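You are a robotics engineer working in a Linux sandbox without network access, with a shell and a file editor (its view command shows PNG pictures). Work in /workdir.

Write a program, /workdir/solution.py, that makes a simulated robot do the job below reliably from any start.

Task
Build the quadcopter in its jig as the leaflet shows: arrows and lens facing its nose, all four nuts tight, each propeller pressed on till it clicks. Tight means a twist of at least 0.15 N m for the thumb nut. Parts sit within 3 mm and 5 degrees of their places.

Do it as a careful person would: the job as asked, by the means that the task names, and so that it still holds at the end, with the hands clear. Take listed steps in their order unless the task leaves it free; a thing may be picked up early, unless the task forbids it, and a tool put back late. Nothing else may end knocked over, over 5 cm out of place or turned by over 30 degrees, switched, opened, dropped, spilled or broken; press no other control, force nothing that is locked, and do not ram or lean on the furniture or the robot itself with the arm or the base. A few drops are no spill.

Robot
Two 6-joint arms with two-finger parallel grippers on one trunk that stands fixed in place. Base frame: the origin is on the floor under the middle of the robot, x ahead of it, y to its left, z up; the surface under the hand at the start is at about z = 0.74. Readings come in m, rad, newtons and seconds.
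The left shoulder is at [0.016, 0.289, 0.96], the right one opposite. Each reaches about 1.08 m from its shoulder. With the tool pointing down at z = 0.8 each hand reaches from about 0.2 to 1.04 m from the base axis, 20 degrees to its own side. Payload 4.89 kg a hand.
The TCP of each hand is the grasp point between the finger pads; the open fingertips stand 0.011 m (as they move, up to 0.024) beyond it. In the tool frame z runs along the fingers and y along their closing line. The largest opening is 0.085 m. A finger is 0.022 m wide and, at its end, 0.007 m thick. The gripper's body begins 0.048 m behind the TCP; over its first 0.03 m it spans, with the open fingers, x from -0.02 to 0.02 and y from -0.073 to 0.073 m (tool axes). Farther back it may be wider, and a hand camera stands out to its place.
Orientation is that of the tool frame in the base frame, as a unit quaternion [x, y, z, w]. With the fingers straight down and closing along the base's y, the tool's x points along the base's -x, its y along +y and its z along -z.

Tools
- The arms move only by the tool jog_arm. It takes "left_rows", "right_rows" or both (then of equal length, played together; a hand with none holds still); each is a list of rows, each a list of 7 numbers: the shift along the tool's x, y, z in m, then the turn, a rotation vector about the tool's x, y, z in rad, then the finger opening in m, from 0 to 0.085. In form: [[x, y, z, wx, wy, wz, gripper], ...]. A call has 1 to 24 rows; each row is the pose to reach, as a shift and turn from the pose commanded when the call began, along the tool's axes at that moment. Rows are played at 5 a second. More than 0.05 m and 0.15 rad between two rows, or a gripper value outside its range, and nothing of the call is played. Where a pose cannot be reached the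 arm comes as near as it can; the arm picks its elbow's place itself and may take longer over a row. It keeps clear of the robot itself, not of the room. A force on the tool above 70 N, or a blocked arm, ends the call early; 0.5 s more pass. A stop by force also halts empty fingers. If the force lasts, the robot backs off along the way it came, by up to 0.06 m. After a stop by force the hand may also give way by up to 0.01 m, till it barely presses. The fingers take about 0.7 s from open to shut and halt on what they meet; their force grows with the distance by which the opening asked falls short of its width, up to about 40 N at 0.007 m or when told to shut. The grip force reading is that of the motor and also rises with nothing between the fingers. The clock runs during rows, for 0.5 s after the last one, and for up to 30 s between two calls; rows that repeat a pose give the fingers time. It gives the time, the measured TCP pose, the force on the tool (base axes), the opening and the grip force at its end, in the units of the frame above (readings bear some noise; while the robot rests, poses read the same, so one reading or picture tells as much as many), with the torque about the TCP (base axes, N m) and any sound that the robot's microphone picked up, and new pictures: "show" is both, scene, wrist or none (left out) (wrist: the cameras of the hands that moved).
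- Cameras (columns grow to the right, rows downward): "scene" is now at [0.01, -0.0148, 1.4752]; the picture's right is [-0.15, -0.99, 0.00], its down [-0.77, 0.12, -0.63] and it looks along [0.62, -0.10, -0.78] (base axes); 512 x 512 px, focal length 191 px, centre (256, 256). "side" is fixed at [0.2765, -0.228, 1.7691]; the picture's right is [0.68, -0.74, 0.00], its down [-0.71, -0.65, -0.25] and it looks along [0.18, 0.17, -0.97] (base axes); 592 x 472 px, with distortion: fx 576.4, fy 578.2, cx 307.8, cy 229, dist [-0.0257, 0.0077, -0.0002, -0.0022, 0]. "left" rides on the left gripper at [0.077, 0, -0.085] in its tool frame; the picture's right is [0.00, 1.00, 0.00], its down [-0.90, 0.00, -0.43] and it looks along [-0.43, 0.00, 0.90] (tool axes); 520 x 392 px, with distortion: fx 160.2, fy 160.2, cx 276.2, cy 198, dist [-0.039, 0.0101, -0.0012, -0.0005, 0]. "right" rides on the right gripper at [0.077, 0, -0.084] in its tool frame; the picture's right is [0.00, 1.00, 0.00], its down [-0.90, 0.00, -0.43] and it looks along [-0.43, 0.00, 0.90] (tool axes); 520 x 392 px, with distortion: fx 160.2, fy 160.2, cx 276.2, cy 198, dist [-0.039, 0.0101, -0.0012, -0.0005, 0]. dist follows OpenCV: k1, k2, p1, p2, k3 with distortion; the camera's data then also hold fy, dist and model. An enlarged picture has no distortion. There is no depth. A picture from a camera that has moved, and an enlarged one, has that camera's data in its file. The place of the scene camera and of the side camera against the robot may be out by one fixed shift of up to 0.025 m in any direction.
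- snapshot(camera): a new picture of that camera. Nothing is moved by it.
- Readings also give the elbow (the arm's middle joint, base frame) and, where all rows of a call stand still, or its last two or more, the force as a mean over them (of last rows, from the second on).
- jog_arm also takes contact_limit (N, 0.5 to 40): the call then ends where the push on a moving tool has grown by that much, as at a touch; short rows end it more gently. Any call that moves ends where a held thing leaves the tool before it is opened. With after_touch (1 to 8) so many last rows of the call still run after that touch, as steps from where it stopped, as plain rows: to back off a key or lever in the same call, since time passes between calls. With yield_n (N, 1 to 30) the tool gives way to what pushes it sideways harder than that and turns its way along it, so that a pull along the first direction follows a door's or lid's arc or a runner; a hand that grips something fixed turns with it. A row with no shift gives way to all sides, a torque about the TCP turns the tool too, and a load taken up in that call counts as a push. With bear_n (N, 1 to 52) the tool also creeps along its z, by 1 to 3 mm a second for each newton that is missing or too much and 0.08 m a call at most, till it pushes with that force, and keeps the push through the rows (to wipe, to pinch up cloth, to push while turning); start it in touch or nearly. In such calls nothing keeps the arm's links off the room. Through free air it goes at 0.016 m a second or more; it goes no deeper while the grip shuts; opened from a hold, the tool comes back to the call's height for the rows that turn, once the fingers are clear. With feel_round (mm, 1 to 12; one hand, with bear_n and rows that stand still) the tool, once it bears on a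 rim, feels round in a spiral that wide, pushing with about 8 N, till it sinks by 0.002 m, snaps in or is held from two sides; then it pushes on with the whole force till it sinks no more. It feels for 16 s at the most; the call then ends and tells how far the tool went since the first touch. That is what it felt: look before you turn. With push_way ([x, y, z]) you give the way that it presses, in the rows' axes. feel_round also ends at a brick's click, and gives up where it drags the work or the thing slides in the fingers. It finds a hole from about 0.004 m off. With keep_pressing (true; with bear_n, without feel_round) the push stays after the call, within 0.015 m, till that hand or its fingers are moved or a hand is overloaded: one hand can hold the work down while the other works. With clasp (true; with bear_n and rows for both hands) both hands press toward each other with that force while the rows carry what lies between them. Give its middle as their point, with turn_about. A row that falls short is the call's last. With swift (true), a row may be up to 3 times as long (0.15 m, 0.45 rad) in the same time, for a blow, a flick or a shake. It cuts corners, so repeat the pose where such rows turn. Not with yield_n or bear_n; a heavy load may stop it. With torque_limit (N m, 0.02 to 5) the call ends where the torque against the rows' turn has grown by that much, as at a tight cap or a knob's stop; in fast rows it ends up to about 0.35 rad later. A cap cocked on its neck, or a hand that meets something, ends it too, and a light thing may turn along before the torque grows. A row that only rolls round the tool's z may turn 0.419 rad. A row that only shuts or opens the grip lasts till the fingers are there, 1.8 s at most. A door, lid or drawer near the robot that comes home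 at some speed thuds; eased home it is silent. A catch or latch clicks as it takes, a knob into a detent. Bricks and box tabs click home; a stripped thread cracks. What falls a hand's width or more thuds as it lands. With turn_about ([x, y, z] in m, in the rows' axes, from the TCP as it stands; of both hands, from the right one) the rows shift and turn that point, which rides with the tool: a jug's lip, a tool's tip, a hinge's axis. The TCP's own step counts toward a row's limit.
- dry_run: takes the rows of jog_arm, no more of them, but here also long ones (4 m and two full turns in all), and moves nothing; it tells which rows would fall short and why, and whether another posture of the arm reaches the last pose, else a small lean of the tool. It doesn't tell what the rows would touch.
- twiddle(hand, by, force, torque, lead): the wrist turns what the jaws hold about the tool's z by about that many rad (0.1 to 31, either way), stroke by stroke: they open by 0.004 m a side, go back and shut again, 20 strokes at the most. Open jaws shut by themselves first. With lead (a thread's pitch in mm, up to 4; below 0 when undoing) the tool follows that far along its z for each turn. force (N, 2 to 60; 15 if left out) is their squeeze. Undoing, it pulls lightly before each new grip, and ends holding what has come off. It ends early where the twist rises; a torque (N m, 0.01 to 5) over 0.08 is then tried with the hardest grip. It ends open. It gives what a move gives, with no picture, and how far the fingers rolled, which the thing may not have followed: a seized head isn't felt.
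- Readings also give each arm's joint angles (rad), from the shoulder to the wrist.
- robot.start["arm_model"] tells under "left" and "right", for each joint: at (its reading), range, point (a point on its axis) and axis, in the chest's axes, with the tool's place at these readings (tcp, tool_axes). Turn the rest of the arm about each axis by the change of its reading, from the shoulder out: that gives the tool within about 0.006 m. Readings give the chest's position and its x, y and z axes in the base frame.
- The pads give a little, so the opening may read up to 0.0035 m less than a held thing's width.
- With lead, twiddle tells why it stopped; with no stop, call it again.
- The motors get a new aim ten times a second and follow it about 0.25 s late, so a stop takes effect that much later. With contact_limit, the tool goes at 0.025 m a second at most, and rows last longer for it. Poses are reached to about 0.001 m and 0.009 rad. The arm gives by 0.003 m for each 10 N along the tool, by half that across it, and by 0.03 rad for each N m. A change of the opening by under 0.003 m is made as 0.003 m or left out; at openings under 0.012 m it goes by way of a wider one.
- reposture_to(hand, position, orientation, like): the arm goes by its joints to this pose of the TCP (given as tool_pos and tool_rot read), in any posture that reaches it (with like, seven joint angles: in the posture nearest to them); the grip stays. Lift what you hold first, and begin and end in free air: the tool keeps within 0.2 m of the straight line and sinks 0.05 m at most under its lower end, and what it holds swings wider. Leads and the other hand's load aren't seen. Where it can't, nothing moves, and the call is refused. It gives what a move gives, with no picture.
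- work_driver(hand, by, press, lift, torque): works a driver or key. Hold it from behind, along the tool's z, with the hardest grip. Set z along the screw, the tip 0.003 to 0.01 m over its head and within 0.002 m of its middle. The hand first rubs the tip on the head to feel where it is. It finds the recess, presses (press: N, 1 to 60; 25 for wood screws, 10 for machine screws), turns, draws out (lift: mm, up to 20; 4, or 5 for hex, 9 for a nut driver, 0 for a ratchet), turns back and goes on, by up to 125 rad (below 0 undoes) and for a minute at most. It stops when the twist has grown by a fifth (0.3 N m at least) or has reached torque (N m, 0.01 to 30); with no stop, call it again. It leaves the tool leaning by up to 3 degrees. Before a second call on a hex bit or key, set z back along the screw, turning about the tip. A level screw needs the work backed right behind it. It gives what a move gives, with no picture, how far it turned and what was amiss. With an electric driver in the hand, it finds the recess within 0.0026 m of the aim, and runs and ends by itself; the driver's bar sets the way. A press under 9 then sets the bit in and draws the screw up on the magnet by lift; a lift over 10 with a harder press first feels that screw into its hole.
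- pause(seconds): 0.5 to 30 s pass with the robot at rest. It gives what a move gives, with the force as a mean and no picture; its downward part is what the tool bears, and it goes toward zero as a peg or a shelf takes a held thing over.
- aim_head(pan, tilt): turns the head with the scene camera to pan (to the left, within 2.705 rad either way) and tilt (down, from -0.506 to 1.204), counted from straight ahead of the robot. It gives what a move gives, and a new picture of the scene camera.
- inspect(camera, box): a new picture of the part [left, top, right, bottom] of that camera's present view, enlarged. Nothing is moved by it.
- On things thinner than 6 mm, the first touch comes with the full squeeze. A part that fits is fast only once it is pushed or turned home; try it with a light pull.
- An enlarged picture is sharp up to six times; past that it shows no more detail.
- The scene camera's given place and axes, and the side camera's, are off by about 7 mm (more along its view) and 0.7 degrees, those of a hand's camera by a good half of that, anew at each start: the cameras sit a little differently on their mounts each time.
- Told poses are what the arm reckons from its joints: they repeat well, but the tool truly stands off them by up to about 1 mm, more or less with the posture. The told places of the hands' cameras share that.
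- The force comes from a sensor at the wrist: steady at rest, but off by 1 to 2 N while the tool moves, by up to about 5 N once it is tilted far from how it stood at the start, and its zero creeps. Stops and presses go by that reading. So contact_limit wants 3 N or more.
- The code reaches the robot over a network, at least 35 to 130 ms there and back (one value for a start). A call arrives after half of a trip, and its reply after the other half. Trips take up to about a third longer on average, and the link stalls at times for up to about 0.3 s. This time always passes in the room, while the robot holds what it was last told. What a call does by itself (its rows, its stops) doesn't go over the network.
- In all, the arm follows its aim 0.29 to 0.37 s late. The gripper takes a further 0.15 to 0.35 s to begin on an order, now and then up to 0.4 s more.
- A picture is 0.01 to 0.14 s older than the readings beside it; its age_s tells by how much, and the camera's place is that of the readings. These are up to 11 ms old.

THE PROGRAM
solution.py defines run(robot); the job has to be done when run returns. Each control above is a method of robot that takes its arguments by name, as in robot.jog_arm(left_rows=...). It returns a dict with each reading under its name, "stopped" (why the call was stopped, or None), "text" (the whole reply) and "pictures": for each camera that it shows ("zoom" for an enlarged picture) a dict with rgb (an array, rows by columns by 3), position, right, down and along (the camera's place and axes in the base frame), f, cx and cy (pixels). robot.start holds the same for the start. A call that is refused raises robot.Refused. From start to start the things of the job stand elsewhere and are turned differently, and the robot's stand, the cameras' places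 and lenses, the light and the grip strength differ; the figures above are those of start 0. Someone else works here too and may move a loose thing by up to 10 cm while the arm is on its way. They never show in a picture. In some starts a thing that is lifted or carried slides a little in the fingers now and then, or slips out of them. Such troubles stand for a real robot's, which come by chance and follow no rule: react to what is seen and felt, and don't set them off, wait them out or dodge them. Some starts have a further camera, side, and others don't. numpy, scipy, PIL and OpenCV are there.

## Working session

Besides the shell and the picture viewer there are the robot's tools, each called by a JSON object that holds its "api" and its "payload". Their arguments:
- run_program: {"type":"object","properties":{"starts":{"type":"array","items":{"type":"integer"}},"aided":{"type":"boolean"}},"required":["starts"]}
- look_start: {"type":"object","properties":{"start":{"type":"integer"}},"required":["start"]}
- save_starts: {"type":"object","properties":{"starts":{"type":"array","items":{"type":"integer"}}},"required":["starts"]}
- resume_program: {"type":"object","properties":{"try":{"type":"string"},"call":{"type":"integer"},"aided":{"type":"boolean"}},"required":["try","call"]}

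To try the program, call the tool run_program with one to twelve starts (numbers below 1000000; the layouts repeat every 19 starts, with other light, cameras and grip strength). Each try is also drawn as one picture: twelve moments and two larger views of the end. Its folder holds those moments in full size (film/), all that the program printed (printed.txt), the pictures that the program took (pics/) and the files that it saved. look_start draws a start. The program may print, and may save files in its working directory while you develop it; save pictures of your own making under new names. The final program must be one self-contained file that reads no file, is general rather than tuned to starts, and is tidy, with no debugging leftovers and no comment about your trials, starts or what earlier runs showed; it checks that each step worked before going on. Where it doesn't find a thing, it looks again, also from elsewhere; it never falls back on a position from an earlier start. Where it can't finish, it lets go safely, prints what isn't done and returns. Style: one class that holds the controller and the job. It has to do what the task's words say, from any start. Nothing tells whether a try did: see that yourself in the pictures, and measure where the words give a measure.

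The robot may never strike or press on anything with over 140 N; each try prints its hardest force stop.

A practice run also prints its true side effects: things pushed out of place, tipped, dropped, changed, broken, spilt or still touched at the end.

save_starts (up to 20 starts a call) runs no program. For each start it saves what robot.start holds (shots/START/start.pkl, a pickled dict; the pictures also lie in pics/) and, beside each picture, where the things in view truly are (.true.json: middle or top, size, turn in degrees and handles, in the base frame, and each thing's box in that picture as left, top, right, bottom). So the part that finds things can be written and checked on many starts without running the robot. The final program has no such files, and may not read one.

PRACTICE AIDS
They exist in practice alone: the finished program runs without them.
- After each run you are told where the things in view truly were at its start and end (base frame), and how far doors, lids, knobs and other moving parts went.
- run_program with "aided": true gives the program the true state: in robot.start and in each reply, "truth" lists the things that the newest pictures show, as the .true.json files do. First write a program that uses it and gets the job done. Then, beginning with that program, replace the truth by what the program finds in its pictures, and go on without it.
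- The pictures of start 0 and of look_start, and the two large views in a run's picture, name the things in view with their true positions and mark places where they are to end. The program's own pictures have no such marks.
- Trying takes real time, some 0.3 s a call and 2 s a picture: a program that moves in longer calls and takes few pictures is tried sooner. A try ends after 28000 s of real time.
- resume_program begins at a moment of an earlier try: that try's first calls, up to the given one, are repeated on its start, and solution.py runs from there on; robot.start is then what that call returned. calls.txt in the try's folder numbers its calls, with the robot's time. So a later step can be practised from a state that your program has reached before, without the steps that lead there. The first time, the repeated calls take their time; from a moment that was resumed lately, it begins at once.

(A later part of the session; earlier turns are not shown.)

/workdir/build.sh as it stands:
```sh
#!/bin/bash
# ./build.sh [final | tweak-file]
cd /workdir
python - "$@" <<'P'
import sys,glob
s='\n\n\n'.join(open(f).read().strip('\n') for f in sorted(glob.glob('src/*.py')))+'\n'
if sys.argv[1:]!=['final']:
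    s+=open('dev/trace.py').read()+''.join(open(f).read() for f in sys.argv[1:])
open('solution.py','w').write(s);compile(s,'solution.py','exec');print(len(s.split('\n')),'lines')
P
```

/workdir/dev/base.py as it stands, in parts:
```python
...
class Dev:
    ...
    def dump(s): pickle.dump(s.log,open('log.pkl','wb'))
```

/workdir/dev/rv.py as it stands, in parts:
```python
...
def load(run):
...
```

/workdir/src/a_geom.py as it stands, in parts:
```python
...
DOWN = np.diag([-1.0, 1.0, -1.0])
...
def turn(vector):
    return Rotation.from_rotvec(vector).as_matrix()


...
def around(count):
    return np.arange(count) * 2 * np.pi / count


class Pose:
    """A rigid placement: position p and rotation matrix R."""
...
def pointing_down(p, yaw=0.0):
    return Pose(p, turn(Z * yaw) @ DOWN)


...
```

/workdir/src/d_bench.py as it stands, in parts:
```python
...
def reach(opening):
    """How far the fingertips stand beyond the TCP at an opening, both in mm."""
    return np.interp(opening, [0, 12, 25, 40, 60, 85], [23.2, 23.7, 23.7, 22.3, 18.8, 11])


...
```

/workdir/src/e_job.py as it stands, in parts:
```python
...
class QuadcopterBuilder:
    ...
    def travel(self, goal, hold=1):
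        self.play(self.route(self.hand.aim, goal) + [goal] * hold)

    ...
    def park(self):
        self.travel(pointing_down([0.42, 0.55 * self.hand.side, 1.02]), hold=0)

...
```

```bash
cd /workdir && python - <<'P'
import pickle,numpy as np
np.set_printoptions(precision=3,suppress=True,linewidth=200)
for s in (0,1,5,12):
    st=pickle.load(open(f'shots/{s}/start.pkl','rb'));print(s,[(k,st[k]) for k in st if 'chest' in k and 'pos' in k])
m=st['arm_model']['right'];print({k:np.array(v).round(3).tolist() for k,v in m.items()})
P
cat > dev/tw_reach.py <<'P'
def TWEAK(B):
    def build():
        for B.hand in B.hands: B.park()
        out=[]
        B.hand=h=B.hands[0]
        B.travel(pointing_down([.45,-.2,.95]))
        xs=np.arange(.40,.165,-.01)
        for y in np.arange(-.45,.26,.1):
            for z,tilt,az,heads in [(.77,0,0,12),(.88,0,0,12),(.98,0,0,4)]+[(.77,.8,a,2) for a in around(8)]:
                for hd in around(heads)+(az if tilt else 0):
                    R=turn(Z*az)@turn(Y*tilt)@turn(Z*(hd-az))@DOWN
                    rows=B.rows([Pose([x,y,z],R) for x in xs])
                    try: t=B.robot.dry_run(right_rows=rows)['text']
                    except Exception as e: t='ERR '+str(e)
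                    out.append((y,z,tilt,az,hd,t))
        _pickle.dump(out,open('reach.pkl','wb'))
    B.build=build
P
./build.sh dev/tw_reach.py
```

```text
0 [('chest position', [-0.0001, 0.0, 0.9602])]
1 [('chest position', [-0.0, 0.0001, 0.96])]
5 [('chest position', [-0.0001, 0.0001, 0.9598])]
12 [('chest position', [0.0001, 0.0, 0.96])]
1998 linesTraceback (most recent call last):
  File "<stdin>", line 5, in <module>
numpy._core._exceptions._UFuncOutputCastingError: Cannot cast ufunc 'multiply' output from dtype('float64') to dtype('bool') with casting rule 'same_kind'
```

{"api": "run_program", "payload": {"starts": [50]}}

```text
start 50: the program ran to its end; ended at 28 s after 355 calls; force stops 0; side effects: none; picture: runs/013_start50/film.png
truly, at the start (base frame, m): motor arm middle [0.302, 0.131, 0.778], turned -90.0 degrees; spacer sleeve middle [0.578, 0.183, 0.746], turned -91.0 degrees; motor arm middle [0.354, 0.131, 0.778], turned -90.0 degrees; spacer sleeve middle [0.549, -0.023, 0.766], turned 36.0 degrees; motor arm middle [0.406, 0.131, 0.778], turned -90.0 degrees; spacer sleeve middle [0.577, -0.056, 0.752], turned 25.0 degrees; motor arm middle [0.458, 0.131, 0.778], turned -90.0 degrees; spacer sleeve middle [0.501, 0.042, 0.766], turned -48.0 degrees; speed controller middle [0.441, -0.247, 0.761], turned -96.0 degrees; flight controller middle [0.577, -0.301, 0.756], turned -66.0 degrees; flight camera middle [0.529, -0.185, 0.767], turned -1.0 degrees; top plate middle [0.505, -0.4, 0.767], turned -90.0 degrees; thumb nut middle [0.283, 0.03, 0.761], turned 134.0 degrees; push-on propeller middle [0.292, -0.376, 0.77], turned -90.0 degrees; thumb nut middle [0.245, -0.311, 0.749], turned -127.0 degrees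; push-on propeller middle [0.332, -0.376, 0.77], turned -90.0 degrees
truly, at the end (base frame, m): motor arm middle [0.302, 0.131, 0.778], turned -90.0 degrees; spacer sleeve middle [0.578, 0.183, 0.746], turned -91.0 degrees; motor arm middle [0.354, 0.131, 0.778], turned -90.0 degrees; spacer sleeve middle [0.549, -0.023, 0.766], turned 36.0 degrees; motor arm middle [0.406, 0.131, 0.778], turned -90.0 degrees; spacer sleeve middle [0.577, -0.056, 0.752], turned 25.0 degrees; motor arm middle [0.458, 0.131, 0.778], turned -90.0 degrees; spacer sleeve middle [0.501, 0.042, 0.766], turned -48.0 degrees; speed controller middle [0.441, -0.247, 0.761], turned -96.0 degrees; flight controller middle [0.577, -0.301, 0.756], turned -66.0 degrees; flight camera middle [0.529, -0.185, 0.767], turned -1.0 degrees; top plate middle [0.505, -0.4, 0.767], turned -90.0 degrees; thumb nut middle [0.283, 0.03, 0.761], turned 134.0 degrees; push-on propeller middle [0.292, -0.376, 0.77], turned -90.0 degrees; thumb nut middle [0.245, -0.311, 0.749], turned -127.0 degrees; push-on propeller middle [0.332, -0.376, 0.77], turned -90.0 degrees
```

```bash
cd /workdir && python - <<'P'
import pickle,numpy as np,re
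st=pickle.load(open('shots/12/start.pkl','rb'));m=st['arm_model']['right']
for k in ('point','axis','range'): print(k,np.array(m[k],float).round(3).tolist())
R=pickle.load(open('runs/013_start50/reach.pkl','rb'));xs=np.arange(.40,.165,-.01)
print([r[5][:260] for r in R if 'short' in r[5]][3])
def lim(t):
    if 'ERR' in t: return 'EE'
    if 'fall short' not in t: return '--'
    k=int(re.search(r'rows? (\d+)',t)[1]);w=re.search(r'\(row \d+: (\w+ \w+)',t)[1]
    return '%2d'%round(xs[k-1]*100)+{'the arm':'','joint 6':'w','joint 3':'e'}.get(w,'?')
for y in sorted({r[0] for r in R}):
    g=[r for r in R if r[0]==y]
    print('y%5.2f'%y,'low',*[lim(r[5]) for r in g[:12]],'|.88',*[lim(r[5]) for r in g[12:24]],'|.98',*[lim(r[5]) for r in g[24:28]],'|tilt',*[lim(r[5]) for r in g[28:]])
P
```

```text
point [[0.06, -0.42, 0.0], [0.067, -0.282, 0.0], [0.067, -0.282, 0.0], [0.172, -0.419, 0.41], [0.55, -0.438, 0.307], [0.557, -0.311, 0.307], [0.656, -0.316, 0.207]]
axis [[0.0, 0.0, 1.0], [0.051, 0.999, 0.0], [0.0, 0.0, 0.0], [0.051, 0.999, 0.0], [-0.051, -0.999, 0.0], [-0.999, 0.051, -0.0], [0.0, -0.0, -1.0]]
range [[-2.967, 2.967], [-1.658, 1.955], [0.0, 0.0], [0.035, 2.862], [-1.152, 4.765], [-2.967, 2.967], [-3.054, 3.054]]
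right hand would fall short: row 9, 10, 11, 12, 13, 14, 15, 16, 17, 18, 19, 20, 21, 22, 23, 24 (row 9: the arm would meet the robot's body; short by 0.011 m and 0.0 rad; no clear posture reaches the last pose from here)
y-0.45 low 32 32 32 32 32 40w 40w 32 32 32 32 32 |.88 25 26 26 25 25 40w 40w 26 26 25 27 27 |.98 26 26 40w 26 |tilt 17 40w 20 20 30 30 40 40 40 40 40 40 23 23 20 32w
y-0.35 low 32 32 32 32 32 32 40w 32 32 32 32 32 |.88 26 24 25 25 23 24 40w 24 25 25 24 27 |.98 21 23 40w 23 |tilt 17 40w 20 20 23 23 36 36 40 40 40 40 29 29 20 20w
y-0.25 low 27 27 27 27 27 27 27 27 27 27 27 27 |.88 20 20 -- 17 17 -- -- -- -- 17 17 -- |.98 -- -- -- -- |tilt 17 39w 20 20 23 23 24 27 40 40 40 40 33 33 20 20
y-0.15 low 17 19 21 22 21 19 17 30w 21 22 21 19 |.88 -- -- -- -- -- -- -- 30w -- -- -- -- |.98 -- -- -- -- |tilt 17 17 20 20 23 23 24 27 28 30 40 40 32 32 20 20
y-0.05 low 17 19 21 22 21 19 17 40w 21 22 21 19 |.88 -- -- -- -- -- -- -- 40w -- -- -- -- |.98 -- -- -- -- |tilt 17 17 20 30w 23 23 24 27 26 30 28 28 24 24 20 20
y 0.05 low 17 19 21 22 21 19 17 40w 21 22 21 19 |.88 -- -- -- -- -- -- -- 40w 20w -- -- -- |.98 -- -- -- -- |tilt 17 17 20 40w 24 24 24 27 26 30 38w 27 23 23 20 20
y 0.15 low 17 19 21 22 21 19 17 40w 27w 22 21 19 |.88 -- -- -- -- -- -- -- 40w 27w 20 23 -- |.98 18 -- 18 -- |tilt 17 17 20 40w 28 28 40 40 26 30 40w 27 23 23 20 20
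y 0.25 low 24 24 24 24 24 25 24 40w 33w 24 24 25 |.88 30 27 28 27 26 26 26 40w 33w 27 28 31 |.98 27 28 23 28 |tilt 18 17 40e 40w 40e 40e 40 40 40 40 40w 27 23 23 20 20
```

```bash
cd /workdir && ls && wc -l src/*.py && cat build.sh
```

```text
build.sh
dev
old
pics
runs
shots
solution.py
src
start0
view
  320 src/a_geom.py
  263 src/b_vision.py
  282 src/c_kit.py
  319 src/d_bench.py
  691 src/e_job.py
 1875 total
#!/bin/bash
# ./build.sh [final | tweak-file]
cd /workdir
python - "$@" <<'P'
import sys,glob
s='\n\n\n'.join(open(f).read().strip('\n') for f in sorted(glob.glob('src/*.py')))+'\n'
if sys.argv[1:]!=['final']:
    s+=open('dev/trace.py').read()+''.join(open(f).read() for f in sys.argv[1:])
open('solution.py','w').write(s);compile(s,'solution.py','exec');print(len(s.split('\n')),'lines')
P
```

```bash
cd /workdir && cat src/e_job.py
```

```text
# ---------------------------------------------------------------- the robot and its job

TABLE_LEVEL = 0.74      # roughly; the hand cameras measure it
CRUISE = 0.125          # height of the TCP over the mat between places
STANDOFF = 0.045        # from where a grasp is approached
HOVER = 50              # mm over the frame at which a held part is measured
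WIDE_OPEN = 0.085
NUT_PITCH, NUT_TORQUE = 0.8, 0.24


class Setback(Exception):
    """A step did not work, but may on another try."""


def find_mat(view):
    """The middle of the blue mat in a picture of the whole bench."""
    cell = 5 * MM
    x, y = np.mgrid[0.1:1.0:cell, -0.75:0.75:cell]
    ground = np.dstack([x, y, np.full(x.shape, TABLE_LEVEL + MAT_THICKNESS)])
    tint = sample(chroma(view.rgb), view.pixels(ground))
    blue = np.clip(tint[..., 1] - tint[..., 0], -0.4, 0.2)
    inner, outer = (cv2.blur(blue, tuple(np.round((MAT_SIZE[::-1] + rim) / cell).astype(int).tolist())) for rim in (0, 0.08))
    return ground.reshape(-1, 3)[np.argmax(2 * inner - outer)]


class QuadcopterBuilder:
    """Drives the two arms, one at a time, through the steps of the leaflet."""

    def __init__(self, robot):
        self.robot, self.readings = robot, dict(robot.start)
        self.hands = []
        for name, side in (("right", -1), ("left", 1)):
            lens, tool = View(robot.start["pictures"][name]), self.pose_of(name)
            shoulder = np.array(robot.start["arm_model"][name]["point"][0])
            self.hands.append(Hand(name, side, shoulder, lens, tool.inv() @ lens.told, tool, WIDE_OPEN))
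        self.hand = self.hands[0]
        self.seats, self.loose, self.racks = leaflet_steps(), [], []
        self.bench = self.obstacles = None
        self.surveys = self.clicks = 0

    # ------------------------------------------------------------ controls

    def call(self, control, **arguments):
        reply = getattr(self.robot, control)(**arguments)
        self.readings.update(reply)
        self.clicks += any(sound in str(reply.get("heard")) for sound in ("snap", "click"))
        return reply

    def pose_of(self, name):
        return Pose(self.readings[f"{name}_tool_pos"], Rotation.from_quat(self.readings[f"{name}_tool_rot"]).as_matrix())

    @property
    def tool(self):
        return self.pose_of(self.hand.name)

    @property
    def width(self):
        return self.readings[f"{self.hand.name}_gripper_width"]

    def rows(self, poses):
        """These poses as the argument of jog_arm or dry_run."""
        back, rows, twist = self.hand.aim.inv(), [], np.zeros(3)
        for local in (back @ pose for pose in poses):
            ways = rotvec(local.R) * np.ones((2, 1))
            ways[1] -= 2 * np.pi * unit(ways[1])
            twist = ways[np.argmin(np.linalg.norm(ways - twist, axis=1))]
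            rows.append(np.r_[local.p, twist, self.hand.opening].tolist())
        return rows

    def anchor(self):
        """Where the robot chose the commanded pose itself, takes it from the readings."""
        step = self.tool.step_to(self.hand.aim)
        self.hand.aim = self.tool.nudged(np.where(np.abs(step) < [0.9 * MM] * 3 + [0.009] * 3, step, 0))

    def play(self, poses, **options):
        """Leads the hand through poses that lie one row apart. Tells whether a touch ended the move."""
        hand = self.hand
        while poses:
            rows = self.rows(poses[:24])
            too_far = np.linalg.norm(np.diff(np.array(rows)[:, 3:6], axis=0), axis=1) > 0.149
            count = 1 + int(np.argmax(np.r_[too_far, True]))
            reply = self.call("jog_arm", **{f"{hand.name}_rows": rows[:count]}, **options)
            stopped, short = reply["stopped"], "out of reach" in reply["text"]
            at_rest = count > 1 and poses[count - 1] is poses[count - 2]
            hand.aim, poses = poses[count - 1], poses[count:]
            astray = np.abs(self.tool.step_to(hand.aim)) > np.repeat([0.004, 0.03] if at_rest else [0.012, 0.06], 3)
            if stopped or short or astray.any() or "bear_n" in options:
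                self.anchor()
            if hand.load and (self.width < (hand.load.plan.grip.width - 5) * MM or "left the" in (stopped or "")):
                part = self.unload()
                part.pose, part.colour, part.support = self.obstacles.dropped(part.kind.model, part.pose), 0.0, 0.0
                raise Setback(f"the {part.kind.name} slipped out of the fingers")
            if short or (stopped and not options):
                raise Setback(stopped or "the arm fell short")
            if stopped:
                return True
        return False

    def move(self, goal, step=0.045, hold=0, **options):
        return self.play((self.hand.line(self.hand.aim, goal, step) or [goal]) + [goal] * hold, **options)

    def shift(self, way, step=0.045, hold=0, **options):
        return self.move(self.hand.aim.shifted(way), step, hold, **options)

    def set_fingers(self, opening):
        self.hand.opening = float(np.clip(opening, 0, WIDE_OPEN))
        self.move(self.hand.aim, hold=1)

    def settle(self, goal):
        """Comes as near to a pose as the arm can, whose aims go in whole millimetres."""
        self.move(goal, hold=1)
        for _ in range(3):
            miss = self.tool.step_to(goal)
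            miss[np.abs(miss) < [0.58 * MM] * 3 + [0.0055] * 3] = 0
            if not miss.any():
                break
            self.move(self.hand.aim.nudged(np.r_[np.round(miss[:3] / MM) * MM, miss[3:]]))
        self.anchor()

    @property
    def cruise_level(self):
        return (self.bench.mat_level if self.bench else TABLE_LEVEL + MAT_THICKNESS) + CRUISE

    def route(self, start, goal):
        """Poses that lead over the things on the bench, and round the leaflet where it is in the way."""
        step = start.step_to(goal)
        if np.linalg.norm(step[:2]) < 0.01 and np.linalg.norm(step[3:]) < 0.15:
            return self.hand.line(start, goal) or [goal]
        routes, body = [], hull(WIDE_OPEN)
        if load := self.hand.load:
            body = np.concatenate([body, load.held(load.part.kind.model.corners).astype(np.float32)])
        for rise, retreat in ((0, 0), (0.05, 0), (0.05, 0.08), (0.14, 0.15)):
            first, last = (pose.shifted(Z * max(0, self.cruise_level + rise - pose.p[2])) for pose in (start, goal))
            stops = [first, first.shifted(-X * retreat), last.shifted(-X * retreat), last]
            across = [pose for a, b in itertools.pairwise(stops) for pose in self.hand.line(a, b)]
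            nearness = self.obstacles.cost(across[:-1], body).max(initial=0) if self.obstacles else 0
            routes.append((nearness + 0.3 * len(routes), self.hand.line(start, first) + across + self.hand.line(last, goal)))
            if nearness == 0:
                break
        return min(routes, key=lambda route: route[0])[1]

    def travel(self, goal, hold=1):
        self.play(self.route(self.hand.aim, goal) + [goal] * hold)

    def in_reach(self, goals):
        """Whether the arm can travel to one, two, three or four poses in turn."""
        legs = [self.route(a, b) for a, b in itertools.pairwise([self.hand.aim] + goals)]
        path = [pose for leg in legs for pose in leg[::-(len(leg) * len(legs) // 24 + 1)][::-1]]
        try:
            return "fall short" not in self.call("dry_run", **{f"{self.hand.name}_rows": self.rows(path)})["text"]
        except self.robot.Refused:
            return False

    def rise(self):
        """Straight up to the height for travelling. A part that holds the hand back is left where it is."""
        while (way := self.cruise_level - self.hand.aim.p[2]) > MM and self.shift(Z * way, 0.01, contact_limit=15):
            if not self.hand.load:
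                raise Setback("the hand is caught")
            self.let_go()

    def park(self):
        self.travel(pointing_down([0.42, 0.55 * self.hand.side, 1.02]), hold=0)

    def use(self, hand):
        if hand is not self.hand:
            self.park()
            self.hand = hand

    # ------------------------------------------------------------ looking

    def things(self, without=None):
        """Model and pose of everything known to be on the mat or round it."""
        frame = self.hand.frame
        return ([(FRAME.model, frame)] + [(seat.kind.model, frame @ seat.pose) for seat in self.seats if seat.pose]
                + [(part.kind.model, part.pose) for part in self.loose if part is not without])

    def planner(self, without=None):
        self.obstacles = Obstacles(self.bench, self.things(without))
        return Planner(self.obstacles, self.hand)

    def look(self, point, half):
        """An enlarged picture of what lies within half of a point."""
        hand, lens = self.hand, self.hand.lens
        lens.camera = self.tool @ hand.eye @ hand.mount
        size = lens.size * np.clip(2 * half * lens.scale(point) / lens.size[1], 1 / 6, 1)
        corner = np.clip(lens.pixels(point) - size / 2, 0, lens.size - size)
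        box = np.round(np.r_[corner, corner + size]).astype(int).tolist()
        view = View(self.call("inspect", camera=hand.name, box=box)["pictures"]["zoom"], hand.mount, hand.cast)
        fingers = hand_model(round(self.width / MM))
        view.blockers = [(fingers, self.tool)]
        view.behind_hand = view.silhouette(fingers.solids, self.tool, MM)
        return view

    def look_at(self, part):
        """A close picture of a part, in which all other known things are set aside."""
        view = self.look(part.middle, max(0.025, part.kind.model.radius + 0.008))
        own = view.silhouette(part.kind.model.bodies, part.pose)
        colours = view.colours[own]
        for model, pose in self.things(without=part):
            view.explain(model, pose)
        view.colours[own] = colours
        return view

    def stand_to_see(self, point, distance, lean, heading):
        """Brings the camera over a point, from as near to that side as the things about allow."""
        options = [(self.hand.viewpoint(point, distance + rise, max(lean, least), heading + yaw), abs(wrap(yaw)) + 20 * rise + least)
                   for yaw in around(12) for rise in (0, 0.05) for least in (0, 0.4)]
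        costs = self.planner().cost([pose for pose, _ in options], WIDE_OPEN) + [cost for _, cost in options]
        for k in np.argsort(costs)[:12]:
            if self.in_reach([options[k][0]]):
                return self.travel(options[k][0])
        raise Setback("there is no place to look from")

    def find_frame(self, guess):
        """Looks for the frame in its jig from ever higher up. Returns its pose and the picture."""
        for distance in (0.3, 0.38, 0.46):
            self.travel(self.hand.viewpoint(guess, distance, 0, 0))
            view = self.look(guess, 0.4 * distance)
            view.cast = self.hand.cast = np.median(chroma(view.rgb).reshape(-1, 2), 0) - MAT_CHROMA
            level = TABLE_LEVEL + MAT_THICKNESS
            found = [locate(FRAME, [view], place, 0, [level]) for place, area in view.blobs(FRAME.colours, level + MAT_BELOW_FRAME)
                     if 0.4 < area / FRAME.area < 2]
            best = max(found, key=lambda part: part.colour, default=None)
            if best and best.colour > 0.5:
                return best.pose, view
        raise Setback("the frame was not found")

    def calibrate(self, guess):
        """Measures the frame and how this hand's camera sits: by four pictures, and a touch for the height."""
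        hand = self.hand
        hand.opening, hand.mount = 0.06, Pose()
        frame, wide = self.find_frame(guess)
        views, middle = [wide], frame(Z * 0.01)
        for heading, distance, lean in ((-1.5, 0.18, 0.35), (1.5, 0.2, 0.3), (0, 0.19, 0.1)):
            self.travel(hand.viewpoint(middle, distance, lean, heading))
            views.append(self.look(middle, 0.066))
        mount, frame, support = fit_mount(FRAME.model, frame, views)
        if support < 0.25:
            raise Setback("the camera could not be calibrated")
        hand.opening = 0.0
        self.travel(pointing_down(frame(Z * 0.09), frame.yaw), hold=2)
        for depth, step in ((0.09, 0.005), (0.008, MM)):
            if not self.shift(-Z * depth, step, contact_limit=4):
                raise Setback("the frame was not felt")
            error = self.tool.p[2] - reach(0) * MM - frame.p[2]
            self.shift(Z * 0.003, hold=1)
        self.shift(Z * 0.06, 0.02)
        if abs(error) > 0.02:
            raise Setback("something lies on the frame")
        hand.mount, hand.frame = mount.shifted(-error * hand.eye.R[2]), frame.shifted(error * Z)

    def set_up(self):
        for self.hand in self.hands:
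            self.park()
        guess = find_mat(View(self.call("aim_head", pan=0.0, tilt=0.95)["pictures"]["scene"]))
        for hand in self.hands:
            self.use(hand)
            self.retry(lambda: self.calibrate(guess), 3)
            self.bench = self.bench or Bench(hand.frame)
            guess = hand.frame.p
            self.sweep()
        self.racks = [(part.kind.model, part.pose) for part in self.loose if part.kind in RACKED]

    def sweep(self):
        """Searches this hand's half of the bench, from other places each time."""
        hand = self.hand
        hand.opening = WIDE_OPEN
        dx, dy, heading = [(0, 0, 0), (-0.04, 0.06, 0.6), (0.03, -0.05, -0.6)][self.surveys % 3]
        for x, y in ((-0.08, 0.1), (0.12, 0.1), (0.12, 0.3), (-0.08, 0.3)):
            point = np.r_[hand.frame.p[:2] + [x + dx, (y + dy) * hand.side], self.bench.mat_level]
            self.travel(hand.viewpoint(point, 0.3, 0.17, heading))
            view = self.look(point, 0.16)
            if not self.surveys:
                self.bench.record(view)
                self.bench.outline_leaflet()
            self.spot(view)

    def survey(self):
        self.surveys += 1
        for hand in sorted(self.hands, key=lambda hand: hand is not self.hand):
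            self.use(hand)
            self.sweep()

    def look_round(self, point):
        point = np.r_[point[:2], self.bench.mat_level]
        self.hand.opening = WIDE_OPEN
        self.stand_to_see(point, 0.28, 0.1, 0)
        self.spot(self.look(point, 0.15))

    def spot(self, view, keep=None):
        """Brings the loose parts up to date by a picture just taken from above, and maps all else as obstacles."""
        self.loose = [part for part in self.loose if part is keep or not view.shows(part.middle, part.kind.model.radius / 2)
                      or colour_fit(part.kind.model, part.pose, [view]) > 0.1]
        for model, pose in self.things():
            view.explain(model, pose)
        wanted = list(dict.fromkeys(seat.kind for seat in self.seats if not seat.pose))
        for colour in dict.fromkeys(kind.colours[0] for kind in wanted):
            family, tried = [kind for kind in wanted if kind.colours[0] == colour], []
            while patch := next(self.patches(view, family, tried), None):
< truncated lines 300-374 >
...e, from the side if it leaves a doubt, and from the start of the grasp."""
        hand, kind = self.hand, part.kind
        plans = self.plans(part, seat)
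        heading = hand.heading(plans[0].pick) if plans and plans[0].fits else 0.0
        hand.opening = 0.06
        self.stand_to_see(part.middle, 0.2, 0, heading)
        views = [self.look_at(part)]
        self.relocate(part, views)
        self.spot(self.look(part.middle, 0.09), keep=part)
        plan = self.plan(part, seat)
        doubtful = kind is CAMERA or part.pose.R[2, 2] < 0.98 or not plan
        for side in (0, 1.2):
            if doubtful or part.lead < 0.1:
                self.stand_to_see(part.middle, 0.19, 0.55, side + (part.pose.yaw + np.pi if kind is CAMERA else heading + 1))
                views.append(self.look_at(part))
                self.relocate(part, views)
                plan, doubtful = self.plan(part, seat), False
        if plan:
            self.travel(plan.pick.backed(STANDOFF))
            views.append(self.look_at(part))
            self.relocate(part, views)

    def grip(self, part, plan):
        hand = self.hand
        hand.opening = plan.opening
        self.travel(plan.pick.backed(STANDOFF), hold=3)
        if self.move(plan.pick.backed(3 * MM), 0.005, contact_limit=6):
            self.move(plan.pick.backed(STANDOFF), 0.01)
            raise Setback(f"the fingers met something beside the {part.kind.name}")
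        self.settle(plan.pick.backed(3 * MM))
        self.move(hand.aim.backed(-3 * MM), MM, contact_limit=5)
        self.set_fingers((plan.grip.width - 8) * MM)
        self.loose.remove(part)
        hand.load = Load(part, plan, Pose(self.tool.inv()(plan.pick.p) * [1, 0, 1]) @ plan.grasp.inv())
        if not (-3.6 < self.width / MM - plan.grip.width < 1.6 and self.measure_load(lifted=False)):
            self.let_go()
            raise Setback(f"the {part.kind.name} was not gripped squarely")

    def measure_load(self, lifted=True):
        """Finds from a picture how the part lies in the fingers. Tells whether the picture bears that out.

        Just gripped, its height is known and its place is sought. Once lifted, it can only slide down or tip.
        """
        load, tool = self.hand.load, self.tool
        model, expected = load.part.kind.model, tool @ load.held
        view = self.look(expected(model.centre), max(0.025, model.radius + 0.008))
        across, pivot = tool.R[:, 1], tool(Z * 0.018)
        down = unit(across * across[2] - Z)
        axes = np.stack([np.cross(across, down), across, down], 1)
        if lifted:
            room = [0.15 * MM, 0.4 * MM, 2 * MM]
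            guesses = [(drop * MM, pitch, 0.1 if pitch else 0.015) for drop in (0, 3, 6) for pitch in (0, -0.1, 0.1)]
        else:
            room = [1.5 * MM, MM, 0.05 * MM]
            guesses = [(0, 0, 0.01 if np.abs(expected.R[2]).max() > 0.999 else 0.05)]
        fits = []
        for drop, pitch, play in guesses:
            start = expected.turned(pitch * across, pivot).shifted(drop * down)
            pose, support = fit_edges(model, start, [view], (1.5, 1, 0.6, 0.4, 0.3),
                                      leeway(room, [0.002, play, 0.02], axes, pivot + drop * down - start.p))
            fits.append((support - 0.05 * bool(pitch) - 5 * drop, pose))
        pose = max(fits, key=lambda fit: fit[0])[1]
        load.held = tool.inv() @ pose
        return colour_fit(model, pose, [view]) > 0.3

    def unload(self):
        """Counts the held part as loose again, where it now is."""
        load, self.hand.load = self.hand.load, None
        load.part.pose = self.tool @ load.held
        self.loose.append(load.part)
        return load.part

    def let_go(self):
        opening = max(self.hand.load.plan.opening, self.width + 0.005)
        self.unload()
        self.set_fingers(opening)
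        self.move(self.hand.aim.backed(STANDOFF), 0.012, hold=1)

    def set_down(self, target):
        """Stands the held part on the bench."""
        load = self.hand.load
        place = target @ load.held.inv()
        self.travel(place.shifted(Z * 0.03))
        self.move(place.shifted(Z * 0.012), 0.005, contact_limit=5)
        self.shift(-Z * 0.015, 1.5 * MM, contact_limit=4)
        self.let_go()

    def put_aside(self):
        """Sets the held part down on a free place, either way up that the hand has held it."""
        load, planner = self.hand.load, self.planner()
        part, grasp, sites = load.part, load.held.inv(), self.free_sites(load.part)
        options = [planner.set_down(part.kind, grasp, load.plan.opening, pose.R[2], drop, some, self.hand.heading(self.hand.aim))
                   for pose in (load.plan.target, part.pose) for some in (sites[::2], sites[1::2]) for drop in (0, 0.006, 0.012)]
        for cost, target in sorted(options, key=lambda option: option[0]):
            if target and self.in_reach([target @ grasp]):
                return self.set_down(target)
        raise Setback(f"there is no room for the {part.kind.name}")

    # ------------------------------------------------------------ fitting a part

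    def load_height(self):
        """How far over the frame the held part is, in mm."""
        return (self.hand.frame.inv() @ self.tool @ self.hand.load.held).p[2] / MM

    def lower(self, seat):
        """Lowers the held part till it bears, slowly where it may meet something. Returns its height."""
        height = top = self.load_height()
        poses = []
        while height > seat.rest - 2:
            height -= 1.5 if min(abs(height - seat.entry - 1), abs(height - seat.rest)) < 5 else 4
            poses.append(self.hand.aim.shifted(Z * (height - top) * MM))
        self.play(poses, contact_limit=7)
        return self.load_height()

    def insert(self, seat):
        """Brings the held part down onto its posts, pins, shaft or cradle."""
        load = self.hand.load

        def hover():
            return Pose(self.hand.frame(seat.pose_at(HOVER).p), load.plan.target.R) @ load.held.inv()

        if seat.carrier:
            self.travel(hover() @ Pose([-0.008, 0.026, -0.008]))
            self.measure_shaft(seat)
            self.move(hover().backed(0.008))
        self.travel(hover())
        for spiral in (2, 3, 4):
            if not self.measure_load():
                raise Setback(f"the {seat.name} has turned in the fingers")
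            self.settle(hover())
            if self.lower(seat) > seat.rest + 2:
                self.play([self.hand.aim] * 2, bear_n=9, feel_round=spiral)
                self.lower(seat)
            if self.load_height() < max(seat.rest + 2, (seat.rest + seat.entry) / 2):
                return
            self.shift(Z * (HOVER - self.load_height()) * MM, 0.006, hold=1)
        raise Setback(f"the {seat.name} does not go in")

    def measure_shaft(self, seat):
        """Moves a propeller's seat to where a picture shows its motor."""
        frame, motor = self.hand.frame, np.array([MOTOR, 0, 20]) * MM
        view = self.look((frame @ seat.carrier.pose)(motor), 0.03)
        view.blockers.append((seat.kind.model, self.tool @ self.hand.load.held))
        arm, support = fit_edges(ARM.model, frame @ seat.carrier.pose, [view], (2, 1.5, 1, 0.6, 0.4),
                                 leeway([MM, MM, 0.05 * MM], [0.0005, 0.0005, 0.02]))
        if support > 0.2:
            seat.x, seat.y, _ = (frame.inv() @ arm)(motor) / MM

    def screw_down(self):
        """Turns the held nut till it is tight. Tells whether it came tight."""
        hand = self.hand
        self.unload()
        for _ in range(6):
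            stopped = self.call("twiddle", hand=hand.name, by=31, force=20, torque=NUT_TORQUE, lead=NUT_PITCH)["stopped"]
            hand.aim, hand.opening = self.tool, self.width
            if stopped:
                break
        self.move(hand.aim.backed(STANDOFF), 0.012, hold=1)
        return "torque asked for" in (stopped or "")

    def press_home(self, seat):
        """Pushes on a propeller's hub with the shut fingers. Tells whether it clicked."""
        hand, clicks = self.hand, self.clicks
        over = pointing_down(hand.frame(seat.pose_at(seat.height + 26 + reach(0)).p), hand.heading(hand.aim))
        self.travel(over.backed(0.02))
        self.set_fingers(0)
        self.settle(over)
        if self.shift(-Z * 0.014, 1.5 * MM, contact_limit=5):
            for force in (15, 25, 35):
                self.play([hand.aim] * 6, bear_n=force)
                if self.clicks > clicks:
                    break
        self.move(over.backed(0.03), 0.01, hold=2)
        self.set_fingers(0.04)
        return self.clicks > clicks

    def fasten(self, seat, part):
        """Leaves a part in its seat, screwed or pressed home if it needs that, and checks it by a picture."""
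        if seat.kind is NUT:
            seat.fast = self.screw_down()
        elif self.hand.load:
            self.let_go()
        if seat.carrier:
            seat.fast |= self.press_home(seat)
        model, part.pose = part.kind.model, upright(self.hand.frame(seat.pose_at(seat.height).p), part.pose.yaw)
        views = [self.look_at(part)]
        part.pose, part.support = fit_edges(model, part.pose, views, (2, 1.5, 1, 0.6, 0.4),
                                            leeway([2 * MM, 2 * MM, 0.02 * MM], [0.0005, 0.0005, 0.05]))
        part.colour = colour_fit(model, part.pose, views)
        self.accept(seat, part, 0.6)

    def accept(self, seat, part, share):
        """Counts a part as fitted if it was measured to be home."""
        pose = self.hand.frame.inv() @ part.pose
        if part.likely and seat.holds(pose, share):
            self.loose.remove(part)
            seat.pose = pose
        return seat.pose is not None

    # ------------------------------------------------------------ the job

    def hand_for(self, part):
        y = part.middle[1] + 0.06 * self.hand.side
        near, far = self.hands[::-1] if y > 0 else self.hands
        return far if part.tries % 3 == 2 and abs(y) < 0.2 else near

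    def in_the_way(self, seat):
        """The loose parts that lie where this seat's part, or a later one of its kind, is to go."""
        frame = self.hand.frame
        outlines = [cv2.convexHull((frame @ other.pose_at(0))(other.kind.model.corners)[:, :2].astype(np.float32))
                    for other in self.seats if other.kind is seat.kind and not other.pose]
        return [part for part in self.loose
                if any(z > frame.p[2] + (seat.height - 20) * MM and cv2.pointPolygonTest(outline, (x, y), True) > -0.012
                       for outline in outlines for x, y, z in part.pose(part.kind.model.corners)[::3].tolist())]

    def choose(self, seat):
        """The part to move next for a seat: one that is in its way, or the handiest of its kind."""
        if blockers := self.in_the_way(seat):
            return min(blockers, key=lambda part: (part.kind is seat.kind, part.tries))
        if not any(part.kind is seat.kind for part in self.loose):
            self.survey()
        parts = sorted((part for part in self.loose if part.kind is seat.kind), key=lambda part: -part.colour - part.support)
        if not parts:
            raise Setback(f"no {seat.kind.name} was found")
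        needed = sum(other.kind is seat.kind and not other.pose for other in self.seats)
        place = (self.hand.frame @ seat.pose_at(0)).p
        return min(parts[:needed], key=lambda part: part.tries + 0.5 * (self.hand_for(part) is not self.hand)
                   + np.linalg.norm(part.middle - place))

    def advance(self, seat):
        """Moves one part: into the seat if it can, else to where it helps most."""
        part = self.choose(seat)
        self.use(self.hand_for(part))
        part.tries += 1
        wanted = seat if part.kind is seat.kind else None
        self.measure(part, wanted)
        if wanted and self.accept(seat, part, 1.0):
            return
        plan = self.plan(part, wanted)
        if wanted and seat.carries(self.hand.frame.inv() @ part.pose) and plan and plan.fits:
            if seat.kind is NUT:
                self.grip(part, plan)
            return self.fasten(seat, part)
        if not plan:
            part, plan = self.make_room(part)
        self.grip(part, plan)
        if self.shift(Z * 0.025, 0.005, contact_limit=15):
            raise Setback(f"the {part.kind.name} is caught")
        if plan.fits:
            seat.fast = False
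            self.insert(seat)
            self.fasten(seat, part)
        else:
            self.set_down(plan.target)
            part.tries = 0

    def make_room(self, part):
        """The neighbour to move, and how, for a part that the fingers cannot get at."""
        def distance(other):
            return np.linalg.norm(other.middle - part.middle)

        neighbours = [other for other in self.loose if other is not part and distance(other) < 0.09]
        if neighbours:
            neighbour = min(neighbours, key=lambda other: distance(other) + 0.03 * other.tries)
            neighbour.tries += 1
            self.measure(neighbour, None)
            if plan := self.plan(neighbour, None):
                return neighbour, plan
        raise Setback(f"the {part.kind.name} cannot be reached")

    def recover(self):
        """After a setback: comes clear, empties the hand and looks at what lies about."""
        place = self.tool.p
        self.rise()
        if self.hand.load:
            self.put_aside()
        if self.bench and self.bench.seen.any():
            self.look_round(place)

    def retry(self, step, attempts, done=lambda: True):
        """Repeats a step till it has gone through and the work is done."""
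        trouble = None
        for _ in range(attempts):
            try:
                if trouble:
                    self.recover()
                trouble = None
                step()
            except Setback as setback:
                trouble = setback
                print(f"Setback: {setback}")
            if not trouble and done():
                return
        raise trouble or Setback("too many tries")

    def finish(self):
        """Leaves both hands empty and clear of the work."""
        for action in (self.rise, lambda: self.hand.load and self.put_aside(), self.park):
            try:
                action()
            except (Setback, self.robot.Refused):
                self.hand.load = None
                self.set_fingers(self.width + 0.008)

    def build(self):
        try:
            self.set_up()
            for seat in self.seats:
                self.retry(lambda: self.advance(seat), 20, lambda: seat.pose)
        except (Setback, self.robot.Refused) as trouble:
            print(f"Stopped: {trouble}")
        self.finish()
        undone = [seat.name for seat in self.seats if not seat.pose]
        print(f"Not done: {', '.join(undone)}" if undone else "The quadcopter is built.")


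def run(robot):
    QuadcopterBuilder(robot).build()
```

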